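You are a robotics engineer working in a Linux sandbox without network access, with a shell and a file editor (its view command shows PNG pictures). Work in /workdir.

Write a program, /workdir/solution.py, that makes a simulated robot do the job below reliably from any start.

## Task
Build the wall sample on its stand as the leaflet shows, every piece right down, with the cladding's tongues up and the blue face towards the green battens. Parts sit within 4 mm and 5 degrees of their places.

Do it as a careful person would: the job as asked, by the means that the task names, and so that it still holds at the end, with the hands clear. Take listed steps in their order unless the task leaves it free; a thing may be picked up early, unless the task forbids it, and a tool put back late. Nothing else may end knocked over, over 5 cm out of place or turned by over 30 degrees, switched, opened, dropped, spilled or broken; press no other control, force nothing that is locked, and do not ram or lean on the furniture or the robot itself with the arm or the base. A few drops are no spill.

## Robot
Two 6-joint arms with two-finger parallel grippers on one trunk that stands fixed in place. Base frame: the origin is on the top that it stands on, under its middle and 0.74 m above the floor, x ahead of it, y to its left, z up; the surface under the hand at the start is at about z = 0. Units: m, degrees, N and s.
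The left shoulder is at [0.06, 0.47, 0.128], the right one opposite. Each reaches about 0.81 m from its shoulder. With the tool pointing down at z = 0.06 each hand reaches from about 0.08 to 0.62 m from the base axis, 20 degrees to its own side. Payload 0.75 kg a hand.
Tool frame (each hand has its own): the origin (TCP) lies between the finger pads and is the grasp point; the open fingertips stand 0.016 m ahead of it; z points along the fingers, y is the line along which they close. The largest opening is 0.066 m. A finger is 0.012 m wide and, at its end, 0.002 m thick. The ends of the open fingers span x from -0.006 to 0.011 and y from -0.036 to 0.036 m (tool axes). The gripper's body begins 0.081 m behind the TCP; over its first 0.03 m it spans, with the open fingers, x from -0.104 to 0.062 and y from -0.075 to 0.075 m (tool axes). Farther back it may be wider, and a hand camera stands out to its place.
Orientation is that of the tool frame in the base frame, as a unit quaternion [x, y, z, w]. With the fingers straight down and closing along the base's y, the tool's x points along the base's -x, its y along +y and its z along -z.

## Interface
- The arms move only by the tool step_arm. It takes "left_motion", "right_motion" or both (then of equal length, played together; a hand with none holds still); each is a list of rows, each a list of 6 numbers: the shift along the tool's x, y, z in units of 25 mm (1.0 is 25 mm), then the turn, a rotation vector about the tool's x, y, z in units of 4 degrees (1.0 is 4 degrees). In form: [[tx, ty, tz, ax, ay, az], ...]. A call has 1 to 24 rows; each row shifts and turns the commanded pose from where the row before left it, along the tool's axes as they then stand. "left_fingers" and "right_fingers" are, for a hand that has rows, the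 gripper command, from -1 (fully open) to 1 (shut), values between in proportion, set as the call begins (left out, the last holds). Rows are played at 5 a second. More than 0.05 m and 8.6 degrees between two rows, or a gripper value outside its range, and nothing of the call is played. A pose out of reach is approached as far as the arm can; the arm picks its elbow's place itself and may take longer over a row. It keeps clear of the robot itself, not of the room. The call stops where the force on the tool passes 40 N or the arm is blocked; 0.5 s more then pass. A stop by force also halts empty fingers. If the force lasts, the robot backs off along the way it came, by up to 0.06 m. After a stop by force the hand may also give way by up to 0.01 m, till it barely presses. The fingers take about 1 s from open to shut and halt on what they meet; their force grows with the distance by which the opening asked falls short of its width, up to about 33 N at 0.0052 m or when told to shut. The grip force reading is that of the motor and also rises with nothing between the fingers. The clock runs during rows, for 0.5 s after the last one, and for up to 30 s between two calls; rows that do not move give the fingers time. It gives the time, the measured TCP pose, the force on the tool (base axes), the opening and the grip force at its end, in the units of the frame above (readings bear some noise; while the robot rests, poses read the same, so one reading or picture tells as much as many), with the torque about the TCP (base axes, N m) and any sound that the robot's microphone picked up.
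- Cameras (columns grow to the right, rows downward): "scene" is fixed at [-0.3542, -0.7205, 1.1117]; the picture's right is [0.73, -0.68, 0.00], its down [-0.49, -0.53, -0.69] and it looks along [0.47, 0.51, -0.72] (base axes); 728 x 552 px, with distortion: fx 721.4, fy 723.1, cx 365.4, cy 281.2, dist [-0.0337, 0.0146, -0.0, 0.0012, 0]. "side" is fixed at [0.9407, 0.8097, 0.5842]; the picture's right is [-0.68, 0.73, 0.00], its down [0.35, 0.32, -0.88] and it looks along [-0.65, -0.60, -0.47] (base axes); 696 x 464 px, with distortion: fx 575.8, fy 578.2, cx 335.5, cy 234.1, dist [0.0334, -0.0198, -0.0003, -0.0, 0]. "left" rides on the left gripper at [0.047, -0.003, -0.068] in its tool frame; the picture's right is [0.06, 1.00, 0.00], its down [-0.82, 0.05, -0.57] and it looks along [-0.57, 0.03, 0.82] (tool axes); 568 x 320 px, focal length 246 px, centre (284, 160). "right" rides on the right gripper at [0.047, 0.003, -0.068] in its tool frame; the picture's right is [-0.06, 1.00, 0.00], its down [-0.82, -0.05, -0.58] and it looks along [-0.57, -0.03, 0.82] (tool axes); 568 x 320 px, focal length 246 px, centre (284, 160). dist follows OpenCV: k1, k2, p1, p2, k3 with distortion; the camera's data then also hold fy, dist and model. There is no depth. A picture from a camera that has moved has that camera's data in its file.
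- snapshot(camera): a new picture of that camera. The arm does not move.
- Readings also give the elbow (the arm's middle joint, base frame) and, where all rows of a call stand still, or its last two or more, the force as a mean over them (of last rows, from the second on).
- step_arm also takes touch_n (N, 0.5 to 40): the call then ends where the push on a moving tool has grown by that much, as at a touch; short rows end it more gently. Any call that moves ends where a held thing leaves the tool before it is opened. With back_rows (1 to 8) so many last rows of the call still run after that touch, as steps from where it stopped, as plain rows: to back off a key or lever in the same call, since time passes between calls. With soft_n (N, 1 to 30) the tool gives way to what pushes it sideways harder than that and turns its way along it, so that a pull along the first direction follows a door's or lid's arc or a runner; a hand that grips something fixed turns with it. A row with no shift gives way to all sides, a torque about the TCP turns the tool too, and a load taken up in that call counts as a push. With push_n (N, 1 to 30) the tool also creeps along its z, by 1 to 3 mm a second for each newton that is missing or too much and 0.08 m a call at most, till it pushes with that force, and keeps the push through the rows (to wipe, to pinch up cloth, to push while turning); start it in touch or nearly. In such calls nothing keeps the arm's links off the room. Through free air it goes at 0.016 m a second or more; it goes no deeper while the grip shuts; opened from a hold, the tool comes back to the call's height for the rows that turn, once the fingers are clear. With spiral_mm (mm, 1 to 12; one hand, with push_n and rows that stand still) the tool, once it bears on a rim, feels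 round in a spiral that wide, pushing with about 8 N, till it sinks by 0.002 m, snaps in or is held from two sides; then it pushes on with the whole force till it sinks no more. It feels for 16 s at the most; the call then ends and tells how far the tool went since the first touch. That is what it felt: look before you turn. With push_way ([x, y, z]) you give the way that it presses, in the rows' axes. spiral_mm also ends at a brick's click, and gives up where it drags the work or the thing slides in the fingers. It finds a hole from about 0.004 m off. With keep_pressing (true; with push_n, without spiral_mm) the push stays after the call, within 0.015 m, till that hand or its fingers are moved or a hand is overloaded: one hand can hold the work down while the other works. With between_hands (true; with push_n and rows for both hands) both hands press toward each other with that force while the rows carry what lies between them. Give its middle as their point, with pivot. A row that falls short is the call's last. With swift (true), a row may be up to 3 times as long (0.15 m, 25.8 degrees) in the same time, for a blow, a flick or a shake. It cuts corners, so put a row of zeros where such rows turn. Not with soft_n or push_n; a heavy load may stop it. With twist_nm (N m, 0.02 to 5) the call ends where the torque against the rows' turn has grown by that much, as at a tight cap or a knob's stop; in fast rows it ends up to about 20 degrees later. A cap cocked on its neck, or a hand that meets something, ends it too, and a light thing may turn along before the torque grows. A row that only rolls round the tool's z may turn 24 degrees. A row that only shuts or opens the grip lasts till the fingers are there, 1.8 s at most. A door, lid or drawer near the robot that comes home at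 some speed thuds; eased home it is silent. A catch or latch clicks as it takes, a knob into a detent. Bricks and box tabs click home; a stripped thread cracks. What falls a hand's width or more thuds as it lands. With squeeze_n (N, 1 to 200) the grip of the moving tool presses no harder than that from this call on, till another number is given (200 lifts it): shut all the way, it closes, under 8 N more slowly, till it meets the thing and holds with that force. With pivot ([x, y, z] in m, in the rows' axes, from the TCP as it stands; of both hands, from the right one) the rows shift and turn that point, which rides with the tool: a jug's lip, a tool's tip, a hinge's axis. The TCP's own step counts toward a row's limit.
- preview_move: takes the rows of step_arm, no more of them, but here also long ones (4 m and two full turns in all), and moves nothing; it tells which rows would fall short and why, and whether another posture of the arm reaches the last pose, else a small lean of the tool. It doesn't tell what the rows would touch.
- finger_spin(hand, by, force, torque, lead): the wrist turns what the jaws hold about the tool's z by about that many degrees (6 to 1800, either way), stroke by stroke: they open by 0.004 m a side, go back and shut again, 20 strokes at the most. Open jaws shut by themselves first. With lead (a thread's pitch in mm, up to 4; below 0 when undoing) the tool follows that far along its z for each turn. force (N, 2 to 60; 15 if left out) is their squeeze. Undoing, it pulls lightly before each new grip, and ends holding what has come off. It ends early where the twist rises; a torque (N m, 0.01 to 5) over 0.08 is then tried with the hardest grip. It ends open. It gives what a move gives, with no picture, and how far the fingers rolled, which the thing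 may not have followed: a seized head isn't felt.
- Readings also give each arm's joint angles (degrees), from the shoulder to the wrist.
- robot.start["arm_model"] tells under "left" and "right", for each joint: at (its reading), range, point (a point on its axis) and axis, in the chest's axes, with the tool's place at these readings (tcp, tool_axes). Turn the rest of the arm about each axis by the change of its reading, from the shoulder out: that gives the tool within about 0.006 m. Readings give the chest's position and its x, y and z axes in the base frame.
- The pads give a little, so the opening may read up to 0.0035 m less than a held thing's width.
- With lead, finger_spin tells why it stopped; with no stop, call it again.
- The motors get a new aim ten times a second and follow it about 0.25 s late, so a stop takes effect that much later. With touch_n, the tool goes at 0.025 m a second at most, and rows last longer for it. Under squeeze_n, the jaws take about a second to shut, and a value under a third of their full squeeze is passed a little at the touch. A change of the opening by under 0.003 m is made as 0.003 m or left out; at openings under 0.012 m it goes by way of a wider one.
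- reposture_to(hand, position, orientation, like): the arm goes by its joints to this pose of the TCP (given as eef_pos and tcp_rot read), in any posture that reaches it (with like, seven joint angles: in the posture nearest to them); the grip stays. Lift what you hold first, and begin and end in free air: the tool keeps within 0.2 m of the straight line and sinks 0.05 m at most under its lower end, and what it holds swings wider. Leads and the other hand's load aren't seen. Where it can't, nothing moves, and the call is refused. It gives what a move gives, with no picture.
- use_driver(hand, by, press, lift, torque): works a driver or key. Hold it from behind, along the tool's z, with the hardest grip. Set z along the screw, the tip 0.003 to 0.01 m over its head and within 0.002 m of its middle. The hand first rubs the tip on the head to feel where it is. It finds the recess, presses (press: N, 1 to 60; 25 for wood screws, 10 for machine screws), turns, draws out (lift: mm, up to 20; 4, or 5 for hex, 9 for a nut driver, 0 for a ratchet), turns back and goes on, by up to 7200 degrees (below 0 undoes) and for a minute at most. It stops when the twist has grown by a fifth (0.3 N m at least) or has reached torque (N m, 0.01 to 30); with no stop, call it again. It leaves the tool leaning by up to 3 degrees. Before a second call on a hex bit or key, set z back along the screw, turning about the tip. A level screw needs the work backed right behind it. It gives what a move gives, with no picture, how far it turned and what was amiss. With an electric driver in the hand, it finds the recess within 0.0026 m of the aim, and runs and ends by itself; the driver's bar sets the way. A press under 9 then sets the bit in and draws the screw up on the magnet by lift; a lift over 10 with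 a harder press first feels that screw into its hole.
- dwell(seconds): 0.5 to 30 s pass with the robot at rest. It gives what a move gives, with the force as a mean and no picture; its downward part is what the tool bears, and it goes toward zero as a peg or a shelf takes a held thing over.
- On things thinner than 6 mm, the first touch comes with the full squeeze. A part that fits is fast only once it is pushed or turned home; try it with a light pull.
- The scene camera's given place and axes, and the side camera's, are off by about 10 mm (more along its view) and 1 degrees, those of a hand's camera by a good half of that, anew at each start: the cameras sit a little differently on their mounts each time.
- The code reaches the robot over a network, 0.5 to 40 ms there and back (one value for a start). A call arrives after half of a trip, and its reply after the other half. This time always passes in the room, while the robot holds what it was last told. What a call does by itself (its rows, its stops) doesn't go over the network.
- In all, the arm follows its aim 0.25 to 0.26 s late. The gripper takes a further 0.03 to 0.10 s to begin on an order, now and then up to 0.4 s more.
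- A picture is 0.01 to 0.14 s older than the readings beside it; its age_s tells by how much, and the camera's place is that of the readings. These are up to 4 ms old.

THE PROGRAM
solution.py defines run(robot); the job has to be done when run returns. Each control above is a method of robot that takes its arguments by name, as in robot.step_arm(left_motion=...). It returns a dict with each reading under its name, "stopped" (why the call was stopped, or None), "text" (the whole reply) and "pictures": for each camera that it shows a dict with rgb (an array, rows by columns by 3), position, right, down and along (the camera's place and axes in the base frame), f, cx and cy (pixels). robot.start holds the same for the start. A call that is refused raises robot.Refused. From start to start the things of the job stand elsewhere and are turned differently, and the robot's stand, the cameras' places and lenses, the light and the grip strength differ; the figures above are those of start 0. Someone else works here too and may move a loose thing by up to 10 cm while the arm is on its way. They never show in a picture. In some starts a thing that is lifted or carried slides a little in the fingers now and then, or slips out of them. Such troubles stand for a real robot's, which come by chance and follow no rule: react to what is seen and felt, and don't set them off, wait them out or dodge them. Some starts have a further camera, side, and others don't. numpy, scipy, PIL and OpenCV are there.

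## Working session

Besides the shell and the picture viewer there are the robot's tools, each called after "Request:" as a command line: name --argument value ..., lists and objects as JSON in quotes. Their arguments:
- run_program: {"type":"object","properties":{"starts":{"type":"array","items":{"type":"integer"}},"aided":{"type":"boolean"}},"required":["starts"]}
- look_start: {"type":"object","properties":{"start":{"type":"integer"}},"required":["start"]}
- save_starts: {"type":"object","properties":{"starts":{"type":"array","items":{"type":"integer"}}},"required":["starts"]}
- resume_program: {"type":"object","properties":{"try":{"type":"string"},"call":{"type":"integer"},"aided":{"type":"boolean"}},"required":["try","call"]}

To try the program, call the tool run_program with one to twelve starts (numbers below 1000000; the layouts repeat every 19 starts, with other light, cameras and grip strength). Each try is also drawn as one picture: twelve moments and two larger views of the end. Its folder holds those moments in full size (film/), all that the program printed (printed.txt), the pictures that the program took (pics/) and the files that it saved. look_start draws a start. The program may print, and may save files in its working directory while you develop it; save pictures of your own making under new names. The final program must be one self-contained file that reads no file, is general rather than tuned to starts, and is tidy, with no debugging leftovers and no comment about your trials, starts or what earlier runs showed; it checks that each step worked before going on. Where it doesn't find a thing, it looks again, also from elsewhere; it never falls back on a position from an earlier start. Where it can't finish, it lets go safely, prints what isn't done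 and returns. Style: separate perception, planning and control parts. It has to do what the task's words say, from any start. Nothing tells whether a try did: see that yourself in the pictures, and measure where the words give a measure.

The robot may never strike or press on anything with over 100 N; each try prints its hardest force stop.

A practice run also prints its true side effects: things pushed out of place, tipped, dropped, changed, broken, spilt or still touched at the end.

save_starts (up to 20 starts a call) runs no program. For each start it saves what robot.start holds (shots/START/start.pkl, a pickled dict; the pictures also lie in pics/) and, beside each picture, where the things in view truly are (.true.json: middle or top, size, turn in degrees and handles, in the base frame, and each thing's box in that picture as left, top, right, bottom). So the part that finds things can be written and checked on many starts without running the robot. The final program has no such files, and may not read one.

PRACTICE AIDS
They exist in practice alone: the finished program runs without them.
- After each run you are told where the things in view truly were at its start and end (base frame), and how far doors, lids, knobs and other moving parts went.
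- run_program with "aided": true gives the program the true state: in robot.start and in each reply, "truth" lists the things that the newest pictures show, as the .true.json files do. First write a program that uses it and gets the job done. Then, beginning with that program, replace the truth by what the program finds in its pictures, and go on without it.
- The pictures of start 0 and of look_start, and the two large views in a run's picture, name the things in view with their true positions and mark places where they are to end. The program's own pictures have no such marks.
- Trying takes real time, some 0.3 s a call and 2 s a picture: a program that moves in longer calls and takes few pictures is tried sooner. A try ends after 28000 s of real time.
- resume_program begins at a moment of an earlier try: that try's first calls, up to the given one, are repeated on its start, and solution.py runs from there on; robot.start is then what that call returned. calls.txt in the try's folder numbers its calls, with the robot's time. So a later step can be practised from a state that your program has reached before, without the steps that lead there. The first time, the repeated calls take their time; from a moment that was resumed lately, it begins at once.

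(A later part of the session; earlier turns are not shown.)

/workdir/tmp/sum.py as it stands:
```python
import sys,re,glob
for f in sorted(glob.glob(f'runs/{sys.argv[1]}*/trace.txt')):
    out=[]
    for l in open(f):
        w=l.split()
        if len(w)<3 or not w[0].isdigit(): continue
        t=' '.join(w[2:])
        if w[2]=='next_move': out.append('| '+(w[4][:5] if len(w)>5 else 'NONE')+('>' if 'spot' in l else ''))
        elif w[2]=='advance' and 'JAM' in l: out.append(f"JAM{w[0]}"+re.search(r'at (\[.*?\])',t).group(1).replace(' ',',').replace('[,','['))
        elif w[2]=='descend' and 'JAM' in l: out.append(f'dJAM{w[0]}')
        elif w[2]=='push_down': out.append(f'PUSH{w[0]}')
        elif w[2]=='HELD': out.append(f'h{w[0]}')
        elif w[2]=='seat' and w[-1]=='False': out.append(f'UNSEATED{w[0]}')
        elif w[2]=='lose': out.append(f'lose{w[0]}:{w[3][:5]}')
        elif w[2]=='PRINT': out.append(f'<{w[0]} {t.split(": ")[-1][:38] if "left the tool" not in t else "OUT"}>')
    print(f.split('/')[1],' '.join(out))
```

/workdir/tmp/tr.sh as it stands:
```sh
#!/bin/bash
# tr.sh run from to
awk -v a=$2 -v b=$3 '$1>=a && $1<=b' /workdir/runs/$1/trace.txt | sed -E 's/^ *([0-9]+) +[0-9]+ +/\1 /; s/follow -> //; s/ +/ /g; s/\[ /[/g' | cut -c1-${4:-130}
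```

```bash
cd /workdir && python3 tmp/sum.py 022; cat dev/x_trace.py | head -150; cat dev/st.py
```

```text
022_start57 | plast | stran dJAM123 <123 the fingers met something.> lose123:stran | stran | cladd | cladd | cladd> | cladd | batte | batte> | batte JAM532[46.6,46.2,30.8,0.7,-0.2,-0.4] | fibre | insul> | insul | stud | stud | top <975 PRINT The wall sample is built.>
022_start58 | plast> | plast> | plast | stran> | stran | cladd | cladd | cladd> | cladd | batte h497 | batte h524 | batte> h584 | batte | fibre> | fibre> | fibre | insul | stud | stud> | stud | top <1066 PRINT The wall sample is built.>
022_start60 | plast | stran | cladd | cladd | cladd | batte JAM412[51.,-43.1,36.5,0.3,-1.5,0.2] JAM444[55.3,-44.,32.6,0.3,-1.5,-0.1] | batte <493 OUT> lose496:batte UNSEATED496 | batte> | batte | fibre | insul> | insul | stud | stud | top> <955 it is not where it was.> lose955:top | top> | top <1058 PRINT The wall sample is built.>
022_start61 | plast | stran | cladd | cladd | cladd | batte JAM432[48.,-42.7,32.6,0.5,1.5,0.4] JAM455[47.5,-42.8,33.1,0.6,1.8,-0.5] | batte | fibre> | fibre | insul | stud | stud | top JAM918[-23.8,-1.3,212.5,-10.,0.5,-0.1] JAM937[-24.9,-6.5,220.2,-6.7,0.7,0.9] <966 PRINT The wall sample is built.>
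022_start65 | plast> | plast | stran | cladd> | cladd | cladd> | cladd | cladd> | cladd> | cladd | batte | batte> | batte | fibre <650 it is not where it was.> lose650:fibre | fibre | insul h765 | stud | stud | top> <972 the right arm fell short.> lose972:top | top> <1007 the right arm fell short.> lose1007:top | top> <1043 the right arm fell short.> lose1043:top | top> <1078 the right arm fell short.> lose1078:top | top> <1112 the right arm fell short.> lose1112:top | top> <1146 the right arm fell short.> lose1146:top | top> <1178 the right arm fell short.> lose1178:top | top> <1213 the right arm fell short.> lose1213:top | top> <1247 the right arm fell short.> lose1247:top <1247 PRINT WATCHDOG>
022_start66 | plast | stran | cladd | cladd | cladd> h317 | cladd | batte | batte | fibre | insul> | insul> h615 | insul | stud | stud | top> | top <905 PRINT The wall sample is built.>
022_start68 | plast | stran> | stran | cladd | cladd | cladd | batte> | batte | batte JAM518[50.,50.6,47.1,0.9,-1.2,0.5] JAM558[35.,47.4,36.7,0.4,6.6,-0.8] | batte h592 | fibre> | fibre | insul | stud | stud | top <987 PRINT The wall sample is built.>
022_start70 | plast | stran> | stran | cladd | cladd | cladd | batte JAM430[52.2,-44.3,32.8,0.1,-0.8,0.2] | batte> | batte | fibre> | fibre> | fibre | insul | stud | stud> | stud | top <964 PRINT The wall sample is built.>
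022_start71 | plast> | plast JAM127[-83.2,0.5,29.3,-1.3,-0.1,-0.1] JAM154[-83.9,1.3,32.7,-4.1,-0.2,-0.4] JAM183[-82.7,1.9,32.7,-3.8,0.2,-0.1] JAM211[-84.,0.6,33.2,-3.5,-0.2,-0.1] <215 it does not go in.> | plast h246 h261 | stran | cladd lose429:cladd UNSEATED429 | cladd JAM647[74.4,-0.6,71.5,-0.3,-0.2,0.2] PUSH652 dJAM660 PUSH666 dJAM672 UNSEATED678 | cladd h703 JAM729[74.6,-0.3,72.8,-1.2,-0.2,0.3] PUSH734 dJAM744 PUSH750 dJAM755 UNSEATED761 | cladd JAM808[73.7,-0.6,73.4,-1.,-0.4,-0.1] PUSH813 dJAM822 PUSH828 dJAM834 UNSEATED840 | cladd JAM888[74.7,0.3,73.6,-0.6,-0.,-0.1] PUSH893 dJAM901 PUSH907 dJAM913 UNSEATED919 | cladd JAM969[74.6,-0.3,72.9,-1.1,-0.2,-0.,] PUSH974 dJAM982 PUSH988 dJAM994 UNSEATED1000 | cladd <1014 OUT> PUSH1019 dJAM1026 PUSH1032 dJAM1037 UNSEATED1043 | cladd JAM1098[74.1,0.,74.,-0.6,-0.3,-0.2] PUSH1103 dJAM1112 PUSH1118 dJAM1123 UNSEATED1129 | cladd JAM1191[75.,2.2,74.1,-0.9,-0.4,-0.,] PUSH1196 dJAM1204 PUSH1210 dJAM1216 UNSEATED1222 <1222 cladding board, cladding board, claddi>
022_start73 | plast | stran | cladd | cladd | cladd | batte> | batte JAM573[46.5,-43.3,30.7,0.4,-1.5,-0.2] | batte | fibre> | fibre | insul | stud | stud> <910 it is not where it was.> lose910:stud | stud <958 the right arm does not reach.> | stud | top <1088 PRINT The wall sample is built.>
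022_start74 | plast | stran <122 the force on the tool passed its limit> lose122:stran | stran | cladd JAM247[74.,3.3,149.3,7.8,-0.2,-0.4] | cladd> | cladd | cladd h423 | batte | batte | fibre | insul> | insul | stud | stud> | stud | top> | top <962 PRINT The wall sample is built.>
022_start75 | plast> | plast JAM129[-83.3,0.7,32.9,-4.2,-0.2,-0.3] JAM165[-82.7,1.8,36.8,-6.,0.1,0.1] | stran JAM268[-65.5,0.7,29.9,-1.4,0.2,0.1] | cladd | cladd | cladd | batte> | batte | batte | fibre | insul | stud | stud | top <997 PRINT The wall sample is built.>
# ---- development tracing (not part of the program) ----
def _instrument():
    import pickle,time,os,functools,traceback
    np.set_printoptions(suppress=True,precision=1,linewidth=220)
    os.makedirs('st',exist_ok=True);F=open('trace.txt','w',buffering=1);S=dict(n=0,pic=0,t0=time.time(),truth={},reply={},depth=0,scene=None)
    NAME={STAND:'sample stand',PLASTER:'plasterboard piece',STRAND:'strand board piece',FIBRE:'fibre board piece',BATTEN:'treated batten',STUD:'tenoned stud',INSULATION:'insulation block',PLATE:'top plate',CLADDING:'cladding board'}
    U=spread(1,1)
    import sys,types
    M=sys.modules['sol']=types.ModuleType('sol')
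    for c in (Scene,Belief,ArmModel,Body,Kind,Boxes): c.__module__='sol';setattr(M,c.__name__,c)
    def log(*a): F.write(f"{S['n']:4d} {time.time()-S['t0']:4.0f} "+' '*S['depth']+' '.join(map(str,a))+'\n')
    class Abort(Exception): pass
    class Robot:
        def __init__(s,r): s.r=r;s.start=r.start;s.Refused=r.Refused
        def __getattr__(s,name):
            def call(**k):
                if S['n']>int(os.environ.get('MAXCALLS',1400)) or S.get('again',0)>9: raise Abort()
                r=getattr(s.r,name)(**k);S['n']+=1
                if name=='snapshot': S['truth']=r.get('truth',[]);S['picture']=r['pictures'][k['camera']]
                else:
                    S['reply']=r
                    if r['stopped']: log('STOPPED',r['stopped'],[(r[h+'_eef_pos'],r[h+'_gripper_width'],r[h+'_force']) for h in HANDS if h+'_motion' in k],r['text'][-200:] if 'left the tool' in r['stopped'] else '')
                return r
            return call
    def true_of(body):
        T=[t for t in S['truth'] if t['name']==NAME.get(body.kind)];st=[t for t in S['truth'] if t['name']=='sample stand'];sb=S['scene'].all_of(STAND)
        if st and sb: S['C']=sb[0].pose()@inverse(shift([*st[0]['centre'][:2],0])@turn(Z,st[0]['yaw']*DEG))
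        if not T or 'C' not in S or body.kind is STAND: return ''
        p=inverse(S['C'])@body.pose();c=transform(p,np.array([[0,0,body.kind.height/2]]))[0];t=min(T,key=lambda t:norm(c-t['centre']))
        e=(c-t['centre'])/MM
        if sb: e=e@(inverse(S['C'])@sb[0].pose())[:3,:3]
        return f"err{e} yaw{(np.arctan2(p[1,0],p[0,0])/DEG-t['yaw']+90)%180-90:.1f} tilt {np.arccos(abs(p[2,2]).clip(0,1))/DEG:.1f}/{t['tilt']}"
    def wrap(cls,name,before=None,after=None):
        f=getattr(cls,name)
        @functools.wraps(f)
        def g(*a,**k):
            if before: log(name,before(*a,**k))
            S['depth']+=bool(before)
            try: r=f(*a,**k)
            except Exception as e: log(name,'raised',repr(e));raise
            finally: S['depth']-=bool(before)
            if after:
                t=after(r,*a,**k)
                if t: log(name,'->',t)
            return r
        setattr(cls,name,g)
    def mv(m): return 'None' if m is None else f"{m.body.kind.name} {m.arm.hand} w{m.width/MM:.0f} lean{np.arccos(-m.tool()[2,2])/DEG:.0f} cost{m.cost:.0f} at{m.tool()[:3,3]/MM} grasp{m.grasp[:3,3]/MM} {'' if m.spot is None else 'spot'+str(m.spot[:3,3]/MM)}"
    def followed(r,d,path,pace=0,touching=False):
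        a=d.arm;e=vector_of(inverse(a.pose(path[-1]))@a.pose());e=(a.pose()[:3,3]-a.pose(path[-1])[:3,3])/MM
        return f"{a.hand[0]}{'T' if touching else ' '} n{len(path)} e{e} dq{((a.q-path[-1])/DEG*10).round().astype(int)} F{np.round(S['reply'][a.hand+'_force']).astype(int)}"+(f" q{(a.q/DEG).round().astype(int)}" if pace>.02 else '')
    wrap(Drive,'follow',None,followed)
    fo=Drive.follow;CT=open('ctl.pkl','wb',buffering=0)
    def follow(d,path,pace=0.03,touching=False):
        q0,l0=d.arm.q,d.lag.copy();fo(d,path,pace,touching)
        pickle.dump((S['n'],d.arm.hand,q0,path[-1],d.arm.q,l0,d.lag.copy(),touching,d.arm.opening,S['reply'][d.arm.hand+'_force'],S['reply'][d.arm.hand+'_wrist_torque']),CT)
    Drive.follow=follow
    wrap(Drive,'fingers',None,lambda r,d,o:f'{o/MM:.1f} reads {d.arm.opening/MM:.1f} force {S["reply"][d.arm.hand+"_grip_force"]}')
    wrap(Drive,'press',lambda *a:'')
    wrap(Drive,'descend',None,lambda r,*a:'' if r else 'JAM')
    def pictured(v,k,arm):
        S['scene']=k.scene;p=dict(S['picture']);p['rgb']=cv2.imencode('.png',p['rgb'])[1]
        pickle.dump(dict(scene=k.scene,hand=arm.hand,picture=p,truth=S['truth']),open(f"st/{S['n']:04d}.pkl",'wb'))
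    wrap(Skills,'picture',None,pictured)
    ob=Scene.observe;tr=Scene.track
    def track(s,view,body,extra=None):
        f=tr(s,view,body,extra);S.setdefault('fits',{}).setdefault(body,[]).append(f);return f
    def observe(s,view,bodies,may_move=False):
        S['fits']={};P={b:inverse(view.arm.pose(view.q)@view.arm.camera_mount())@b.pose() for b in bodies};r=ob(s,view,bodies,may_move)
        if may_move or len(s.missing)<3 and S['depth']>1:
            for b in r:
                d=vector_of(inverse(P[b])@inverse(view.camera)@b.pose())/U
                log(f" see {view.arm.hand[0]} {b.kind.name[:6]:6} n{S['fits'][b][0].count} q",'/'.join(f'{f.quality:.2f}' for f in S['fits'][b]),'d',d,true_of(b))
        return r
    Scene.observe=observe;Scene.track=track
    wrap(Scene,'search',lambda s,v:len(v),lambda r,s,v:f'missing {[k.name for k in s.missing]}')
    wrap(Scene,'lose',lambda s,b:b.kind.name)
    wrap(Scene,'likeliest',None,lambda r,s,v,k,p,m,*a:None if np.allclose(r,p) or not a else f'SWITCH {k.name} {vector_of(inverse(p)@r)/U}')
    wrap(Scene,'find_released',lambda *a:'',lambda r,s,v,b,p:f'merit {r:.2f} off {vector_of(inverse(p)@b.pose())/U} {true_of(b)}')
    wrap(Planner,'next_move',None,lambda r,*a:mv(r))
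    for n in ('take','set_down','insert','push_down','back_off','post_observer','let_go','tour'): wrap(Skills,n,lambda *a:'')
    wrap(Skills,'grip',None,lambda r,k,m:f"slid {vector_of(m.body.on_carrier()@m.grasp)/U}")
    wrap(Job,'seat',lambda j,b,p:b.kind.name,lambda r,*a:str(r))
    wrap(Skills,'advance',lambda k,b,p,s:f"{b.kind.name[:6]} {(p[0][:3,3]/MM)}->{p[-1][:3,3]/MM} roll{p[0][2,1]/DEG:.0f}",lambda r,k,b,*a:f"{'ok' if r else 'JAM'} at {vector_of(k.scene.on_stand(b))/U} {true_of(b)}")
    wrap(Skills,'release',lambda *a:'')
    fh=Scene.find_held
    def find_held(s,views,body):
        p=body.pose();fh(s,views,body)
        if not np.allclose(p,body.pose()): log('HELD switch',vector_of(inverse(p)@body.pose())/U,true_of(body))
    Scene.find_held=find_held
    wrap(Job,'recover',lambda *a:'')
    global run,print
    plain,show=run,print
    def print(*a): log('PRINT',*a);show(S['n'],*a);S['again']=S.get('again',0)+('again' in str(a[0]))
    def run(robot):
        try: plain(Robot(robot))
        except Abort: print('WATCHDOG')
        except Exception: print(traceback.format_exc()[-900:])
        show(f"calls {S['n']} real {time.time()-S['t0']:.0f} cpu {time.process_time():.0f} t {S['reply']['t']} rss {__import__('resource').getrusage(0).ru_maxrss//1000}")


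_instrument()
"""load saved moments of traced runs"""
import sys;sys.path[:0]=['/workdir/dev','/workdir/tmp']
from off import *
KK={k.name:k for k in (*KIND.values(),RACK)}
def moments(run): return sorted(int(os.path.basename(f)[:4]) for f in glob.glob(f'/workdir/runs/{run}/st/*.pkl'))
def moment(run,n):
    D=pickle.load(open(f'/workdir/runs/{run}/st/{n:04d}.pkl','rb'));S=D['scene']
    for b in S.bodies+S.lost: b.kind=KK[b.kind.name]
    S.missing=[KK[k.name] for k in S.missing];p=D['picture'];p['rgb']=cv2.imdecode(p['rgb'],1);a=S.arms[D['hand']]
    return S,View(p,a,S.other(a)),D
def held(S): return next((b for b in S.bodies if isinstance(b.carrier,ArmModel)),None)
def crop(S,v,body,k=4,size=(200,130),raw=False,D=None):
    o=draw(v,[] if raw else [(b.kind,b.pose()) for b in S.bodies],k);c=v.pixels(transform(inverse(v.camera),body.kind.centre(body.pose())[None]))[0]
    x=int(np.clip(c[0]-size[0]/2,0,v.image.shape[1]-size[0])*k);y=int(np.clip(c[1]-size[1]/2,0,v.image.shape[0]-size[1])*k)
    return o[y:y+int(size[1]*k),x:x+int(size[0]*k)]
```

```bash
cd /workdir && tmp/tr.sh 022_start71 395 432 150; cat tmp/v1.py
```

```text
396 see l stand n149 q 0.66/0.67 d [0.1 0.1 0.1 -0. 0. -0. ] 
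396 see r claddi n96 q 0.50/0.53 d [0.3 -0.3 -0.1 -0.2 0.1 0.1] err[-0.9 -1.4 0.6] yaw0.1 tilt 5.0/5
396 see l claddi n41 q 0.75/0.75 d [-0. 0.6 0.7 0.1 -0.2 -0.1] err[-0.9 -0.9 1.3] yaw0.1 tilt 5.1/5
396 advance claddi [74.2 3.2 168.6]->[74.2 -2.9 150. ] roll5
397 rT n1 e[0.2 0. 1.3] dq[0 0 -2 1 1 2] F[7 18 3]
398 rT n1 e[0.6 -0.1 -0.2] dq[0 -1 2 -1 -3 1] F[8 19 3]
399 see l stand n144 q 0.69/0.69 d [-0.1 0.1 0. -0. 0. -0.1] 
399 see l claddi n39 q 0.68/0.66 d [-0.1 0.4 -0.2 0.2 -0.3 -0. ] err[-0.4 -0.9 1. ] yaw-0.2 tilt 5.3/5
400 rT n1 e[-0.9 2.4 1.8] dq[1 0 0 5 -6 -1] F[9 22 2]
401 rT n1 e[-1. 2.1 3.5] dq[2 -2 0 0 -7 1] F[-5 -12 -4]
402 see l stand n143 q 0.70/0.70 d [-0.1 -0. -0. -0. -0. -0. ] 
402 see l claddi n37 q 0.65/0.70 d [0.2 -0.2 -0.4 0.1 0.1 0.1] err[-0.8 -0.2 1.5] yaw-0.9 tilt 3.6/4
403 rT n1 e[-0.1 1.6 2.9] dq[1 -2 1 1 -6 1] F[-3 -11 -3]
404 see l stand n142 q 0.70/0.70 d [0. 0. 0. -0. 0. -0.] 
404 see l claddi n31 q 0.69/0.73 d [-0.1 0.4 -0.2 0.3 -0. 0. ] err[-0.3 -0.3 1.6] yaw-0.0 tilt 1.4/2
404 advance -> ok at [74.1 -0.6 151.6 1.3 -0.3 -0. ] err[-0.3 -0.3 1.6] yaw-0.0 tilt 1.4/2
404 advance claddi [74.1 -0.6 151.6]->[74.1 -0.6 34. ] roll1
405 rT n1 e[0.2 0.1 2.1] dq[0 0 -3 -1 2 3] F[7 15 4]
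406 rT n1 e[0.4 0.3 2.9] dq[1 -2 -2 -3 0 3] F[4 9 2]
407 see l stand n141 q 0.72/0.73 d [-0. -0.1 -0. -0. 0. 0. ] 
407 see l claddi n24 q 0.77/0.77 d [0.1 0.1 -0.1 0.1 0. -0. ] err[-0.9 -0.8 0.9] yaw-0.3 tilt 1.5/2
408 rT n1 e[-0.3 0.8 1.7] dq[1 -3 5 1 -7 1] F[1 3 5]
409 rT n1 e[-0.3 0.7 0.2] dq[1 -3 8 1 -10 -1] F[0 2 4]
410 see l stand n138 q 0.71/0.72 d [-0. -0. 0. -0. 0. 0.] 
411 rT n1 e[-0. 0.7 0.7] dq[0 -1 1 1 -3 1] F[-2 -1 2]
412 rT n1 e[0.3 0.7 0.3] dq[0 0 1 3 -4 0] F[0 2 4]
413 see l stand n135 q 0.73/0.73 d [0. -0.1 -0. -0. -0. 0.1] 
414 rT n1 e[0.4 0.3 0.9] dq[-1 -2 3 4 -4 -3] F[0 1 2]
415 rT n1 e[0.6 0.3 -0.3] dq[0 0 1 1 -3 0] F[1 2 3]
416 see l stand n131 q 0.73/0.73 d [-0. -0. -0. -0. -0. 0.1] 
417 rT n1 e[-0.2 0.7 0.5] dq[0 -1 2 2 -4 -1] F[1 1 4]
418 rT n1 e[-0.4 0.9 1.3] dq[1 -1 2 1 -4 1] F[1 2 4]
419 see l stand n126 q 0.74/0.75 d [-0. -0.1 0. -0. 0. -0.1] 
420 rT n1 e[-0.1 1. 2. ] dq[0 -1 0 1 -2 0] F[-2 -1 4]
421 see l stand n124 q 0.74/0.74 d [0. 0.1 0. -0. -0. 0. ] 
421 advance -> ok at [73.9 0.6 35.6 0.5 0. -0.2] err[-0.3 0.3 0.6] yaw-0.2 tilt 0.5/1
421 release 
421 press 
422 rT n1 e[0. -0. 4.6] dq[0 -3 -4 -1 6 1] F[-4 -9 8]
423 rT n1 e[0. -0. -0.1] dq[0 0 0 0 0 0] F[2 3 0] q[67 42 63 12 52 -27]
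424 see l stand n124 q 0.75/0.75 d [0. -0.1 -0. -0. -0. -0. ] 
424 let_go 
425 fingers -> 26.0 reads 26.0 force 0.1
425 back_off 
426 rT n1 e[-0.3 1.4 1.6] dq[0 0 -2 2 -1 -1] F[0 1 -5]
427 r n9 e[0.5 0.2 1.2] dq[-2 -1 1 5 -2 -3] F[-8 -18 -6]
427 seat cladding board
429 find_released 
429 see l stand n152 q 0.70/0.69 d [-0.1 0. -0. -0. -0. -0. ] 
429 see r stand n33 q 0.75/0.75 d [-0.6 0.5 0.6 0.1 0. 0. ] 
429 find_released -> merit 0.00 off [0. -0. 0. 0. 0. -0.] err[0.2 -1.2 0. ] yaw0.0 tilt 0.0/0
429 lose cladding board
429 seat -> False
431 tour 
432 r n1 e[-1.5 -4. 1. ] dq[-3 -10 13 2 -3 4] F[11 12 9] q[47 20 52 6 86 -16]
import sys;sys.path[:0]=['/workdir/dev']
from st import *
ims=[]
for a in sys.argv[1:]:
    if 'start' in a: run=a;continue
    S,v,D=moment(run,int(a));b=held(S) or S.all_of(STAND)[0];S.observe(v,[*S.all_of(STAND),b],True)
    own=b.carrier is v.arm
    ims+=[crop(S,v,b,*((1.25,(320,320)) if own else (2.5,(160,160))),raw=r) for r in (True,False)]
mont(ims,'tmp/a.png',4)
```

```bash
cd /workdir && cat src/57_view.py src/55_route.py; sed -n 1,211p src/35_edges.py
```

```text
# ---- Viewpoints ----------------------------------------------------------------------

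# Postures of the right arm, mirrored for the left: out of the way, and looking over the table from all sides.
PARKED = np.array([-20, -35, 95, 0, 115, 0]) * DEG
SURVEY = np.array([[-32, 0, 66, 41, 120, 99], [-35, -39, 96, -22, 105, -98], [-23, 1, 52, -13, 118, -99],
                   [-15, -11, 78, -1, 117, -81], [9, 8, 55, 14, 112, -84], [45, 19, 41, 14, 119, -83],
                   [58, -25, 94, -16, 108, -48], [68, -38, 88, 24, 105, 65], [71, -21, 72, 26, 105, 90],
                   [66, -18, 88, -18, 111, 90], [70, 2, 59, 3, 98, 99], [51, 20, 44, 39, 96, 93],
                   [52, -10, 77, 3, 118, 88], [28, -3, 73, -14, 117, 82]]) * DEG
SURVEY_HEIGHT = 0.29


def imagined(view, q):
    """The view as it would be in another posture, without its picture."""
    other = copy(view)
    other.q = q
    other.refresh()
    return other


def survey_near(views, spots, things, count):
    """(arm, posture) for those survey postures that show most of the table around these spots."""
    points = (np.array(spots)[:, None] * [1, 1, 0] + np.mgrid[-0.1:0.11:0.05, -0.1:0.11:0.05, 0.03:1].reshape(3, -1).T).reshape(-1, 3)
    options = [imagined(view, q) for view in views for q in mirrored(view.arm.hand, SURVEY)]
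    merit = [(view.locate(points, things)[1] / norm(points - view.camera[:3, 3])).sum() for view in options]
    return [(options[i].arm, options[i].q) for i in sorted(np.argsort(merit)[-count:])]


def postures_facing(arm, target, obstacles, rng, count=3000):
    """Random postures, clear of the obstacles, in which the arm's camera faces the target; the nearest come first."""
    distance = np.sort(rng.uniform(0.2, 0.6, count))
    azimuth, pitch, roll = rng.uniform([-180, 95, -180], [180, 170, 180], (count, 3)).T * DEG
    cameras = shift(target) @ turn(Z, azimuth) @ turn(Y, pitch) @ raised(-distance) @ turn(Z, roll) @ turn(X, -8 * DEG)
    q = arm.solve(cameras @ inverse(arm.camera_mount()))
    q = q[(arm.slack(q) > 3 * DEG) & (np.abs(q[:, 3]) < 100 * DEG)]
    return q[(clearance(arm, q, hand_boxes(FULL_OPENING), obstacles) > 0.04) & (hand_boxes(FULL_OPENING).at(arm.pose(q)).bottom() > 0.16)]


def expected_error(view, body, pose, stand, occluders):
    """How uncertain the view would leave the underside of a held body at this pose against the stand."""
    kind, pads = body.kind, adjoint(inverse(body.on_carrier()))
    cov = np.zeros((6, 6))
    for shape, at, hidden_by, prior in ((kind, pose, stand.boxes(), pads * (SLIP / 2 + WOBBLE) ** 2 @ pads.T),
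                                        (STAND, stand.pose(), kind.boxes.at(pose), np.diag(spread(1.5, 1) ** 2))):
        samples = edge_samples(view, shape, at, Boxes.join([occluders, hidden_by]))
        axes = adjoint(inverse(pose) @ at)
        cov += axes @ np.linalg.inv(samples.slope.T * samples.weight @ samples.slope + np.linalg.inv(prior)) @ axes.T
    return np.sqrt(np.diag(cov) @ np.square([1, 1, 0.5, 0.04, 0.03, kind.boxes.halves[0, Y]]))


def viewpoints(scene, view, body, pose, swept):
    """Postures for the view's arm to watch the body arrive at pose, best first; swept is what the other arm takes up."""
    stand = scene.all_of(STAND)[0]
    target = (body.kind.centre(pose) + STAND.centre(stand.pose()) + [0, 0, 0.05]) / 2
    options = postures_facing(view.arm, target, Boxes.join([scene.things(), swept]), scene.rng)
    options = np.r_[options[:30], options[30::1 + len(options) // 30]]
    occluders = Boxes.join([scene.things(body, stand), swept])
    return options[np.argsort([expected_error(imagined(view, q), body, pose, stand, occluders) for q in options])]


# ---- Routes --------------------------------------------------------------------------

HAND_POINTS = np.array([[0, 0, 0.016], [-0.1, 0, -0.1], [0, 0.075, -0.08], [0, -0.075, -0.08]])


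def clearance(arm, q, carried, obstacles, enough=0.06):
    """Least distance of the arm in postures q (n, 6), with the boxes that its tool carries, from anything."""
    frames = arm.frames(q)
    placed = carried.at(frames[-1])
    least = np.minimum.reduce([placed.bottom(), placed.gap(Boxes.join([obstacles, arm.foot(), arm.foot()[[-1]].grown(0.012)]), enough),
                               arm.links(q).gap(obstacles, enough)])
    outer = carried[carried.poses[:, 2, 3] > -0.15]
    folded = np.minimum(outer.at(inverse(frames[1]) @ frames[-1]).gap(UPPER_ARM, 0.03) - 0.012,
                        outer.at(inverse(frames[3]) @ frames[-1]).gap(LOWER_ARM, 0.03) - 0.004)
    return np.where(folded < 0, np.minimum(least, folded), least)


def travel(arm, a, b):
    """How far the hand's farthest-moving point goes between postures."""
    return norm(transform(arm.pose(a), HAND_POINTS) - transform(arm.pose(b), HAND_POINTS)).max(-1)


def rise(arm, tool, carried, obstacles, wanted):
    """How far the tool has to back off for the wanted clearance, or for the most that is within reach."""
    distances = np.arange(0, 0.2, 0.005)
    q = arm.solve(backed_off(tool, distances))
    gaps = np.minimum(clearance(arm, q, carried, obstacles), wanted)
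    slack, jump = arm.slack(q), np.abs(np.diff(q, axis=0, prepend=q[:1])).max(1)
    passable = (slack > min(slack[0], DEG) - 0.1 * DEG) & (gaps > min(gaps[0], 0.003) - 0.004) & (jump < 12 * DEG)
    return distances[np.argmax(np.where(np.logical_and.accumulate(passable), gaps + 1e-3 * distances * (gaps < wanted), -1))]


def postures_between(arm, start, goal, rng, count=16):
    """Random postures along the way, most of them raised."""
    vias = start + np.clip(rng.uniform(-0.4, 1.4, (count, 1)), 0, 1) * (goal - start)
    change = rng.normal([0, -18, 0, 0, 0, 0], [9, 16, 14, 8, 6, 8], (count, 6)) * DEG * rng.uniform(0.15, 1.3, (count, 1))
    change[:, 4] -= change[:, 1] + change[:, 2]
    return np.clip(vias + change, *arm.range)


def postures_near(arm, q, rng, count=40):
    """Random postures that lead out of a tight spot, mostly upward and within the plane of the pads."""
    size = rng.uniform(0.3, 1.5, (count, 1))
    motions = rng.normal(0, spread([90, 15, 20], [10, 18, 6]) * size)
    near = arm.solve(raised(size[:, 0] * rng.uniform(0, 0.14, count)) @ arm.pose(q) @ [pose_of(motion) for motion in motions])
    return near[(arm.slack(near) > 0) & (np.abs(near - q).max(1) < 70 * DEG)][:count // 4]


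def route(arm, start, goal, carried, obstacles, rng, floor=0.0):
    """Postures that lead from start to goal in straight joint moves, as high and wide of things as can be.

    The clearance that is asked for tapers to what the two ends themselves have.
    """
    ends = np.array([start, goal])
    end_gap = clearance(arm, ends, carried, obstacles)
    end_height = carried.at(arm.pose(ends)).bottom()
    for margin, height, taper, rounds in ((0.04, 0.2, 0.2, 3), (0.028, 0, 0.1, 10), (0.018, 0, 0.05, 25), (0.01, 0, 0.02, 50)):
        def free(q):
            away = travel(arm, q[:, None], ends)
            high = carried.at(arm.pose(q)).bottom() >= np.minimum(max(height, floor), (end_height + 2 * taper * away).min(1)) - 0.004
            return high & (arm.slack(q) >= min(arm.slack(ends).min(), 0) - DEG) & (clearance(arm, q, carried, obstacles, margin) >= np.minimum(margin, (end_gap + taper * away).min(1)) - 0.002)

        def is_open(a, b):
            line = np.linspace(a, b, int(sweep(a, b) / margin * 1.5) + 4)
            return free(line[2::5]).all() and free(line).all()

        def targets():
            q = np.concatenate([postures_between(arm, start, goal, rng), *[postures_near(arm, end, rng) for end in ends]])
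            return rng.permutation(q[free(q)])[:10]

        if is_open(start, goal):
            return ends[1:]
        path = join_trees(ends, targets, free, is_open, margin, rounds, rng)
        if path is not None:
            for _ in range(4):
                path = shortened(path[::-1], is_open)
            return path[1:]
    return None


def sweep(a, b):
    """A bound on how far the arm or its load moves between postures."""
    return norm((b - a) * [0.6, 0.6, 0.5, 0.35, 0.35, 0.15])


def join_trees(ends, targets, free, is_open, spacing, rounds, rng):
    """Grows a tree of free postures from each end, towards random targets and each other, until they meet."""
    trees = [[[end]] for end in ends]  # each node is kept as the way that leads to it
    for _ in range(rounds):
        aims = targets()
        for tree, other in (trees, trees[::-1]):
            nodes, goals = np.array([way[-1] for way in tree]), np.r_[aims, [way[-1] for way in other[-3:]]]
            parents = sweep(nodes[:, None], goals).argmin(0)
            reach = np.minimum(1, 10 * spacing / (sweep(nodes[parents], goals) + 1e-9))[:, None]
            lines = nodes[parents] + np.linspace(0.1, 1, 10)[:, None, None] * reach * (goals - nodes[parents])
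            steps = np.logical_and.accumulate(free(lines.reshape(-1, 6)).reshape(10, -1)).sum(0)
            tree += [tree[parent] + [lines[count - 1 - (count < 10), i]] for i, (parent, count) in enumerate(zip(parents, steps)) if count > 1]
        apart = sweep(np.array([way[-1] for way in trees[0]])[:, None], np.array([way[-1] for way in trees[1]]))
        for pair in rng.permutation(np.argsort(apart, axis=None)[:40])[:6]:
            out, back = (tree[i] for tree, i in zip(trees, np.unravel_index(pair, apart.shape)))
            if is_open(out[-1], back[-1]):
                return np.array(out + back[::-1])
    return None


def shortened(path, is_open):
    """The path with its corners cut wherever that is free."""
    path = np.concatenate([np.linspace(a, b, int(sweep(a, b) / 0.12) + 2)[:-1] for a, b in zip(path, path[1:])] + [path[-1:]])
    corners = [0]
    while corners[-1] < len(path) - 1:
        here = corners[-1]
        corners.append(next(i for i in range(len(path) - 1, here, -1) if i == here + 1 or is_open(path[here], path[i])))
    return path[corners]


# ---- Pictures and edges --------------------------------------------------------------

FINGER_OUTLINE = np.array([(x, y, z) for x0, x1, thick, z in ((-6.5, 8.5, 3, 17), (-23, 23, 19, -32), (-29, 29, 26, -50))
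                           for x in (x0, x1) for y in (-0.3, thick)]) * MM
SAMPLE_SPACING = 8


class View:
    """A hand camera's picture, with the postures that both arms had when it was taken."""

    def __init__(self, picture, arm, other):
        self.arm, self.opening = arm, arm.opening
        self.q = joint_angles(arm.shoulder, camera_pose(picture) @ inverse(arm.nominal_mount))
        self.robot = Boxes.join([other.boxes().grown(0.003), other.foot(), arm.foot(), arm.links(), MAST])
        self.lens = np.array([[picture["f"], 0, picture["cx"] - 0.5],
                              [0, picture.get("fy", picture["f"]), picture["cy"] - 0.5], [0, 0, 1]])
        rgb = picture["rgb"]
        if "dist" in picture:
            rgb = cv2.undistort(rgb, self.lens, np.array(picture["dist"], float))
        self.image = cv2.GaussianBlur(rgb.astype(np.float32) / 255, (0, 0), 0.5)
        self.refresh()

    def refresh(self):
        """Takes on the present calibration."""
        mount = self.arm.camera_mount()
        self.camera = self.arm.pose(self.q) @ mount
        covered = np.zeros(self.image.shape[:2], np.uint8)
        for side in (-1, 1):
            finger = (FINGER_OUTLINE + [0, self.opening / 2, 0]) * [1, side, 1]
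            cv2.fillConvexPoly(covered, cv2.convexHull(self.pixels(transform(inverse(mount), finger)).astype(np.int32)), 1)
        self.usable = cv2.dilate(covered, np.ones((9, 9), np.uint8), borderType=cv2.BORDER_CONSTANT, borderValue=1) == 0

    def jacobian(self):
        result = self.arm.jacobian(self.q)
        result[:, self.arm.mount] = adjoint(self.arm.pose(self.q) @ self.arm.camera_mount())
        return result

    def pixels(self, local):
        return (local / np.maximum(local[:, 2:], 0.005)) @ self.lens[:2].T

    def locate(self, points, occluders):
        """Pixels of points in the base frame, and which of them are in plain sight."""
        pixels = self.pixels(transform(inverse(self.camera), points))
        columns, rows = np.clip(pixels.round(), 0, np.array(self.usable.shape[::-1]) - 1).astype(int).T
        seen = self.usable[rows, columns] & ((points - self.camera[:3, 3]) @ self.camera[:3, 2] > 0.02)
        if seen.any():
            seen[seen] = ~Boxes.join([occluders, self.robot]).hide(self.camera[:3, 3], points[seen])
        return pixels, seen

    def share_seen(self, kind, pose, occluders):
        """How much of a thing is in sight, weighted by its nearness."""
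        return self.locate(transform(pose, kind.skin), occluders)[1].mean() / norm(kind.centre(pose) - self.camera[:3, 3])

    def shades_at(self, points, occluders):
        pixels, seen = self.locate(points, occluders)
        columns, rows = pixels[seen].round().astype(int).T
        return shades(self.image[rows, columns]), seen

    def clear_of_robot(self):
        """The pixels that show neither fingers nor the rest of the robot."""
        covered = np.zeros(self.image.shape[:2], np.uint8)
        for corners in transform(inverse(self.camera), self.robot.corners()):
            if corners[:, 2].min() > 0.01:
                cv2.fillConvexPoly(covered, cv2.convexHull(self.pixels(corners).astype(np.int32)), 1)
        return self.usable & (covered == 0)


@dataclass
class EdgeSamples:
    """Short pieces of a thing's edges as a view should show them."""
    pixels: np.ndarray
    along: np.ndarray   # half of each piece, in pixels
    normal: np.ndarray  # one step across it: a pixel, or more from so near that the model's flaws show
    slope: np.ndarray   # steps across the edge for a small motion of the thing, in its own axes
    weight: np.ndarray  # inverse variance of a piece that is found


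def edge_samples(view, kind, pose, occluders):
    eye = transform(inverse(pose), view.camera[None, :3, 3])[0]
    rays = kind.edges - eye
    depth, focal = norm(rays), view.lens[0, 0]
    angle = norm(rays[:, 0] / depth[:, :1] - rays[:, 1] / depth[:, 1:])
    count = np.minimum(np.round(angle * focal / SAMPLE_SPACING), 40).astype(int)
    edge = np.repeat(np.arange(len(count)), count)
    share = (np.arange(len(edge)) - (np.cumsum(count) - count)[edge] + np.array([[0.15], [0.85]])) / count[edge]
    share = share * depth[edge, 0] / (share * depth[edge, 0] + (1 - share) * depth[edge, 1])
    ends = kind.edges[edge, 0] + share[..., None] * (kind.edges[edge, 1] - kind.edges[edge, 0])

    solid = Boxes.join([occluders, kind.core.at(pose)]).grown(-0.3 * MM)
    pixels, seen = view.locate(transform(pose, ends.reshape(-1, 3)), solid)
    seen = seen.reshape(2, -1).all(0)
    pixels, points, edge = pixels.reshape(2, -1, 2)[:, seen], ends.mean(0)[seen], edge[seen]
    along, pixels = (pixels[1] - pixels[0]) / 2, pixels.mean(0)
    tangent = along / norm(along)[:, None]
    normal = tangent[:, ::-1] * [-1, 1]

    to_camera = inverse(view.camera) @ pose
    local = transform(to_camera, points)
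    push = focal / local[:, 2:] * np.c_[normal, -(normal * local[:, :2]).sum(1) / local[:, 2]] @ to_camera[:3, :3]

    step = np.maximum(0.5 * MM * norm(push), 1)[:, None]
    push /= step
    across, lengthwise = (np.abs(axis @ pixels.T - (axis * pixels).sum(1)[:, None]) for axis in (normal / step, tangent))
    crowded = ((across < 2.5) & (lengthwise < 0.75 * SAMPLE_SPACING) & (np.abs(tangent @ tangent.T) > 0.9)
               & (edge[:, None] != edge)).any(1)
    shared = 0.2 ** 2 + (0.3 * MM * norm(push)) ** 2 + 0.6 ** 2 * crowded
    weight = 1 / (0.3 ** 2 + shared * np.bincount(edge, minlength=1)[edge])
    return EdgeSamples(pixels, along, normal * step, np.c_[push, np.cross(points, push)], weight)


def edge_peaks(image, samples, radius):
    """For each sample, the offsets across it at which the picture has its clearest edges, and their clarity."""
    steps = np.arange(-radius - 1, radius + 2)
    grid = (samples.pixels[:, None, None] + steps[:, None, None] * samples.normal[:, None, None]
            + np.linspace(-1, 1, 5)[:, None] * samples.along[:, None, None]).astype(np.float32)
    profile = cv2.remap(image, grid.reshape(len(grid), -1, 2), None, cv2.INTER_LINEAR, borderMode=cv2.BORDER_REPLICATE)
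    profile = np.ascontiguousarray(profile.reshape(len(grid), len(steps), 5, 3).transpose(2, 3, 0, 1)).mean(0)
    step = np.sqrt(np.square(profile[..., 2:] - profile[..., :-2]).sum(0))
    contrast = step / ((profile[..., 2:] + profile[..., :-2]).mean(0) / 2 + 0.15)
    before, after = np.roll(step, 1, 1), np.roll(step, -1, 1)
    peak = (step > before) & (step >= after)
    peak[:, [0, -1]] = False
    fraction = np.clip(0.5 * (after - before) / np.maximum(2 * step - after - before, 1e-6), -0.5, 0.5)
    clarity = peak * contrast ** 2 / (contrast ** 2 + 0.18 ** 2)
    clearest = np.arange(len(grid))[:, None], np.argsort(-clarity, 1)[:, :3 + radius // 4]
    return (steps[1:-1] + fraction)[clearest].astype(np.float32), clarity[clearest]


def nearest_peaks(offsets, clarity, expected, width):
    """The peak that best fits each expected offset (..., n), and how well it does."""
    merit = np.log(clarity + 1e-9) - np.square(offsets - expected[..., None].astype(np.float32)) / (2 * width ** 2)
    best = merit.argmax(-1)
    return offsets[np.arange(len(offsets)), best], np.exp(np.take_along_axis(merit, best[..., None], -1)[..., 0])


def best_motion(slope, offsets, clarity, weight, rng):
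    """The motion that lays most samples on edges, in units of the prior's spread."""
    radius = int(np.abs(offsets).max()) + 6
    reach = np.linalg.svd(slope, compute_uv=False) / np.sqrt(len(slope))
    tries = rng.normal(size=(int(min(40 * np.prod(np.maximum(reach / 1.2, 1)), 12000)), 6))
    tries[0] = 0
    if len(tries) > 40:
        some = np.arange(0, len(slope), 1 + len(slope) // 250)
        field = nearest_peaks(offsets[some], clarity[some], np.arange(-radius, radius + 1)[:, None], 2.2)[1]
        cells = np.clip(np.rint(tries @ slope[some].T).astype(int) + radius, 0, 2 * radius)
        tries = tries[np.argsort(0.5 * (tries ** 2).sum(1) - field[cells, np.arange(len(some))].sum(1))[:40]]
    motions = tries[:40 if reach[0] > 1.2 else 6]
    for width in (2.5, 1.8, 1.3, 1.0, 1.0):
        found, merit = nearest_peaks(offsets, clarity, motions @ slope.T, width)
        pull = (merit * weight / width ** 2)[..., None] * slope
        motions = np.linalg.solve(slope.T @ pull + np.eye(6), (found[:, None] @ pull).swapaxes(1, 2))[..., 0]
    return motions[np.argmax(merit.sum(1) - (motions ** 2).sum(1))]


@dataclass
class Fit:
    """A pose that lays a thing's edges on those of pictures."""
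    pose: np.ndarray
    count: int = 0                  # edge samples in sight
    quality: float = 0.0            # how well they lie on edges, from 0 to 1
    information: np.ndarray = None  # normal equations for a motion in the thing's own axes
    gradient: np.ndarray = None


def fit_pose(views, kind, expected, cov, occluders, rng):
    """Searches around the expected pose, as far as its covariance (in its own axes) allows."""
    values, axes = np.linalg.eigh(cov)
    root = axes * np.sqrt(np.maximum(values, 1e-12))
    pose = expected
    for scale in (1.0, 0.2, 0.0):
        sampled = [(view, edge_samples(view, kind, pose, occluders)) for view in views]
        sampled = [(view, samples) for view, samples in sampled if len(samples.weight)]
        if sum(len(samples.weight) for _, samples in sampled) < 8:
            return Fit(expected)
        slope = np.concatenate([samples.slope for _, samples in sampled])
        weight = np.concatenate([samples.weight for _, samples in sampled])
        radius = int(min(4 + 2.5 * scale * np.percentile(norm(slope @ root), 90), 44))
        offsets, clarity = map(np.concatenate, zip(*[edge_peaks(view.image, samples, radius) for view, samples in sampled]))
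        if scale == 1:
            pose = pose @ pose_of(root @ best_motion(slope @ root, offsets, clarity, weight, rng))
        elif scale:
            prior, motion = np.linalg.solve(root, vector_of(inverse(pose) @ expected)), np.zeros(6)
            for width in (2.0, 1.4, 1.0, 1.0):
                found, merit = nearest_peaks(offsets, clarity, slope @ root @ motion, width)
                pull = (merit * weight)[:, None] * slope @ root
                motion = np.linalg.solve(pull.T @ slope @ root + np.eye(6), pull.T @ found + prior)
            pose = pose @ pose_of(root @ motion)
    found, merit = nearest_peaks(offsets, clarity, np.zeros(len(weight)), 1.0)
    pull = (merit * weight)[:, None] * slope
    return Fit(pose, len(merit), merit.mean(), pull.T @ slope, pull.T @ found)


def relative_jacobian(view, body):
    """The body's motion against the camera, in the body's axes, for a change of each uncertain number."""
    return adjoint(inverse(body.pose())) @ (body.jacobian() - view.jacobian())


def absorb(belief, view, body, fit):
    """Iterated Kalman update with the pose that the fit gives the body relative to the camera."""
    seen, prior = inverse(view.camera) @ fit.pose, belief.mean.copy()
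    for _ in range(3):
        slope = relative_jacobian(view, body)
        camera = view.arm.pose(view.q) @ view.arm.camera_mount()
        miss = vector_of(inverse(camera @ seen) @ body.pose()) + slope @ (prior - belief.mean)
        gain = belief.cov @ slope.T @ np.linalg.inv(np.eye(6) + fit.information @ slope @ belief.cov @ slope.T)
        belief.mean = prior + gain @ (fit.gradient - fit.information @ miss)
    belief.cov -= gain @ fit.information @ slope @ belief.cov
    belief.cov = (belief.cov + belief.cov.T) / 2
    view.refresh()
```

```bash
cd /workdir && tmp/tr.sh 022_start65 952 975 170; grep -n "out of reach\|short" runs/022_start65/calls.txt | head -5; sed -n 966,973p runs/022_start65/calls.txt | cut -c1-400; grep -n "fell short" runs/0[12]*/trace.txt | grep PRINT | cut -c1-150
```

```text
952 rT n1 e[0.4 1.4 3.6] dq[-1 -1 -2 8 -3 -7] F[0 2 4]
953 rT n1 e[-0.1 1.6 2.7] dq[0 0 -2 6 -2 -8] F[1 3 3]
954 see l stand n114 q 0.60/0.60 d [-0. 0.1 0.1 -0. 0. -0. ] 
954 see l stud n40 q 0.63/0.82 d [-4.6 0.5 0.5 0.1 2. -0.1] err[-0.5 -0.3 -0.9] yaw-0.8 tilt 1.4/1
954 advance -> ok at [-25. 53.1 67.1 -0. 1.4 0.2] err[-0.5 -0.3 -0.9] yaw-0.8 tilt 1.4/1
954 release 
954 press 
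955 rT n1 e[0.5 1. 4.9] dq[1 -3 -3 -2 -2 4] F[0 0 6]
956 rT n1 e[-0.2 0.2 -0. ] dq[0 0 0 3 0 -4] F[-2 -1 -4] q[60 7 98 27 38 -40]
957 see l stand n113 q 0.60/0.60 d [0. 0. 0.1 -0. 0. 0. ] 
957 see l stud n43 q 0.80/0.82 d [-2. 0.8 0.2 0.3 0.8 0.3] err[0.6 -0.1 -1. ] yaw-0.6 tilt 1.5/2
957 let_go 
958 fingers -> 23.0 reads 23.4 force 0.1
958 back_off 
959 rT n1 e[0. 1.1 0.5] dq[0 1 -1 3 -1 -5] F[0 0 -6]
960 r n3 e[-0.8 0.2 1.6] dq[0 -2 0 3 -1 -4] F[0 1 -6]
960 seat stud
962 find_released 
962 see l stand n113 q 0.61/0.61 d [0. -0. -0. 0. -0. 0.] 
962 see l stud n42 q 0.82 d [0.1 0.1 -0. 0.1 -0.1 0. ] err[0.5 0.6 -0.8] yaw-0.9 tilt 0.5/0
962 see r stud n18 q 0.79 d [0. 0.1 0.1 -0. 0. -0. ] err[0.5 0.6 -0.8] yaw-1.0 tilt 0.5/0
962 find_released -> merit 0.70 off [0.3 0.6 0.2 0.4 -0.3 0. ] err[0.5 0.6 -0.8] yaw-1.0 tilt 0.5/0
962 seat -> True
962 next_move -> top plate right w58 lean60 cost26 at[130.8 -304.5 27.6] grasp[0. -45. 28.] spot[395. -204.8 76. ]
962 take 
963 l n1 e[-0.8 -0.7 -1.5] dq[-5 1 3 8 -5 -3] F[-1 -2 -6] q[-61 -32 130 -13 35 -68]
964 l n1 e[-1.9 0.6 -3.2] dq[24 0 6 -17 2 13] F[0 -2 -6] q[22 -35 96 -2 115 1]
965 fingers -> 66.0 reads 65.7 force 0.0
966 r n1 e[0.2 -0. 1.1] dq[-4 -6 5 5 -7 -4] F[5 6 4] q[40 -18 105 31 98 -94]
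967 r n1 e[-0.3 0.6 1. ] dq[1 1 -1 3 2 -1] F[2 2 3] q[22 -14 134 39 108 -138]
969 r n9 e[-0.3 -0.2 1.1] dq[0 -3 1 0 2 -2] F[2 1 5]
970 see r top pl n119 q 0.78/0.79 d [-0.2 0.1 0.3 -0.2 -0.1 -0. ] err[1.5 1.9 0.3] yaw-0.2 tilt 0.2/0
971 rT n1 e[-0.5 0.1 6.9] dq[1 -13 -2 -2 14 10] F[1 1 5]
972 follow raised Setback('the right arm fell short')
972 descend raised Setback('the right arm fell short')
972 take raised Setback('the right arm fell short')
972 PRINT Trying the top plate again: the right arm fell short.
972 recover 
972 lose top plate
972 back_off 
973 r n1 e[-0.2 0.4 -1.6] dq[0 4 1 2 -3 2] F[-2 0 -6]
975 tour 
966 1430.1 s step_arm
967 1433.3 s step_arm
968 1433.3 s snapshot
969 1436.4 s step_arm
970 1436.4 s snapshot
971 1437.4 s step_arm
972 1438.2 s step_arm
973 1439.5 s step_arm
runs/020_start46/trace.txt:1378: 974 3012 PRINT Trying the top plate again: the right arm fell short.
runs/022_start65/trace.txt:1398: 972 2935 PRINT Trying the top plate again: the right arm fell short.
runs/022_start65/trace.txt:1441:1007 3053 PRINT Trying the top plate again: the right arm fell short.
runs/022_start65/trace.txt:1486:1043 3154 PRINT Trying the top plate again: the right arm fell short.
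runs/022_start65/trace.txt:1529:1078 3274 PRINT Trying the top plate again: the right arm fell short.
runs/022_start65/trace.txt:1572:1112 3365 PRINT Trying the top plate again: the right arm fell short.
runs/022_start65/trace.txt:1615:1146 3469 PRINT Trying the top plate again: the right arm fell short.
runs/022_start65/trace.txt:1656:1178 3558 PRINT Trying the top plate again: the right arm fell short.
runs/022_start65/trace.txt:1699:1213 3685 PRINT Trying the top plate again: the right arm fell short.
runs/022_start65/trace.txt:1742:1247 3786 PRINT Trying the top plate again: the right arm fell short.
```

```bash
cd /workdir; ls dev tmp | tr '\n' ' '
```

```text
dev: __pycache__ collect.py data.py kin0.py kin1.py mock.py off.py rec.py shape.py sol.py st.py vis0.py x_ctl.py x_pinch.py x_probe.py x_survey.py x_trace.py  tmp: a.png armfit.py armfit2.py armfit3.py b.png b1.py ba.pkl ba.py bev.py bev2.py c1.py c2.py c3.py c4.py c5.py c6.py c7.npy c7.py cal0.pkl cal1.pkl cal10.pkl cal11.pkl cal12.pkl cal13.pkl cal14.pkl cal15.pkl cal16.pkl cal17.pkl cal18.pkl cal2.pkl cal3.pkl cal4.pkl cal5.pkl cal6.pkl cal8.pkl cal9.pkl cal_truth.py cams_005_start13.pkl cams_005_start8.pkl colan.py colstat.py coltrain.py d46.py d49.py dims.py e1.py e2.py e3.py e4.py e5.py e6.py ed.py ent.py fing.py fit1.py fric.npy fric.py grip.py held.py held2.py ins.py insul.py k.npz k1.py k2.py k3.py k4.py k5.py k6.py m.pkl m1.png m2.png m3.png manual.py mem.py mock.txt mon.txt mont.py o.txt p.out p1.py p2.py p3.py p4.py p5.py probe.pkl prof.py r1.py r2.py rect.py route_12_415.pkl route_16_140.pkl route_16_220.pkl route_16_248.pkl route_17_461.pkl route_1_81.pkl route_3_10.pkl route_4_396.pkl s1.py s2.py s3.py s4.py s5.py s6.py scene0.pkl scene1.pkl scene10.pkl scene11.pkl scene12.pkl scene13.pkl scene14.pkl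 scene15.pkl scene16.pkl scene17.pkl scene18.pkl scene2.pkl scene3.pkl scene4.pkl scene5.pkl scene6.pkl scene8.pkl scene9.pkl slides.py src_018 src_019 src_020 src_022 standpos.py sum.py survey_design.py tr.sh tru.py v1.py v2.py v3.py 
```

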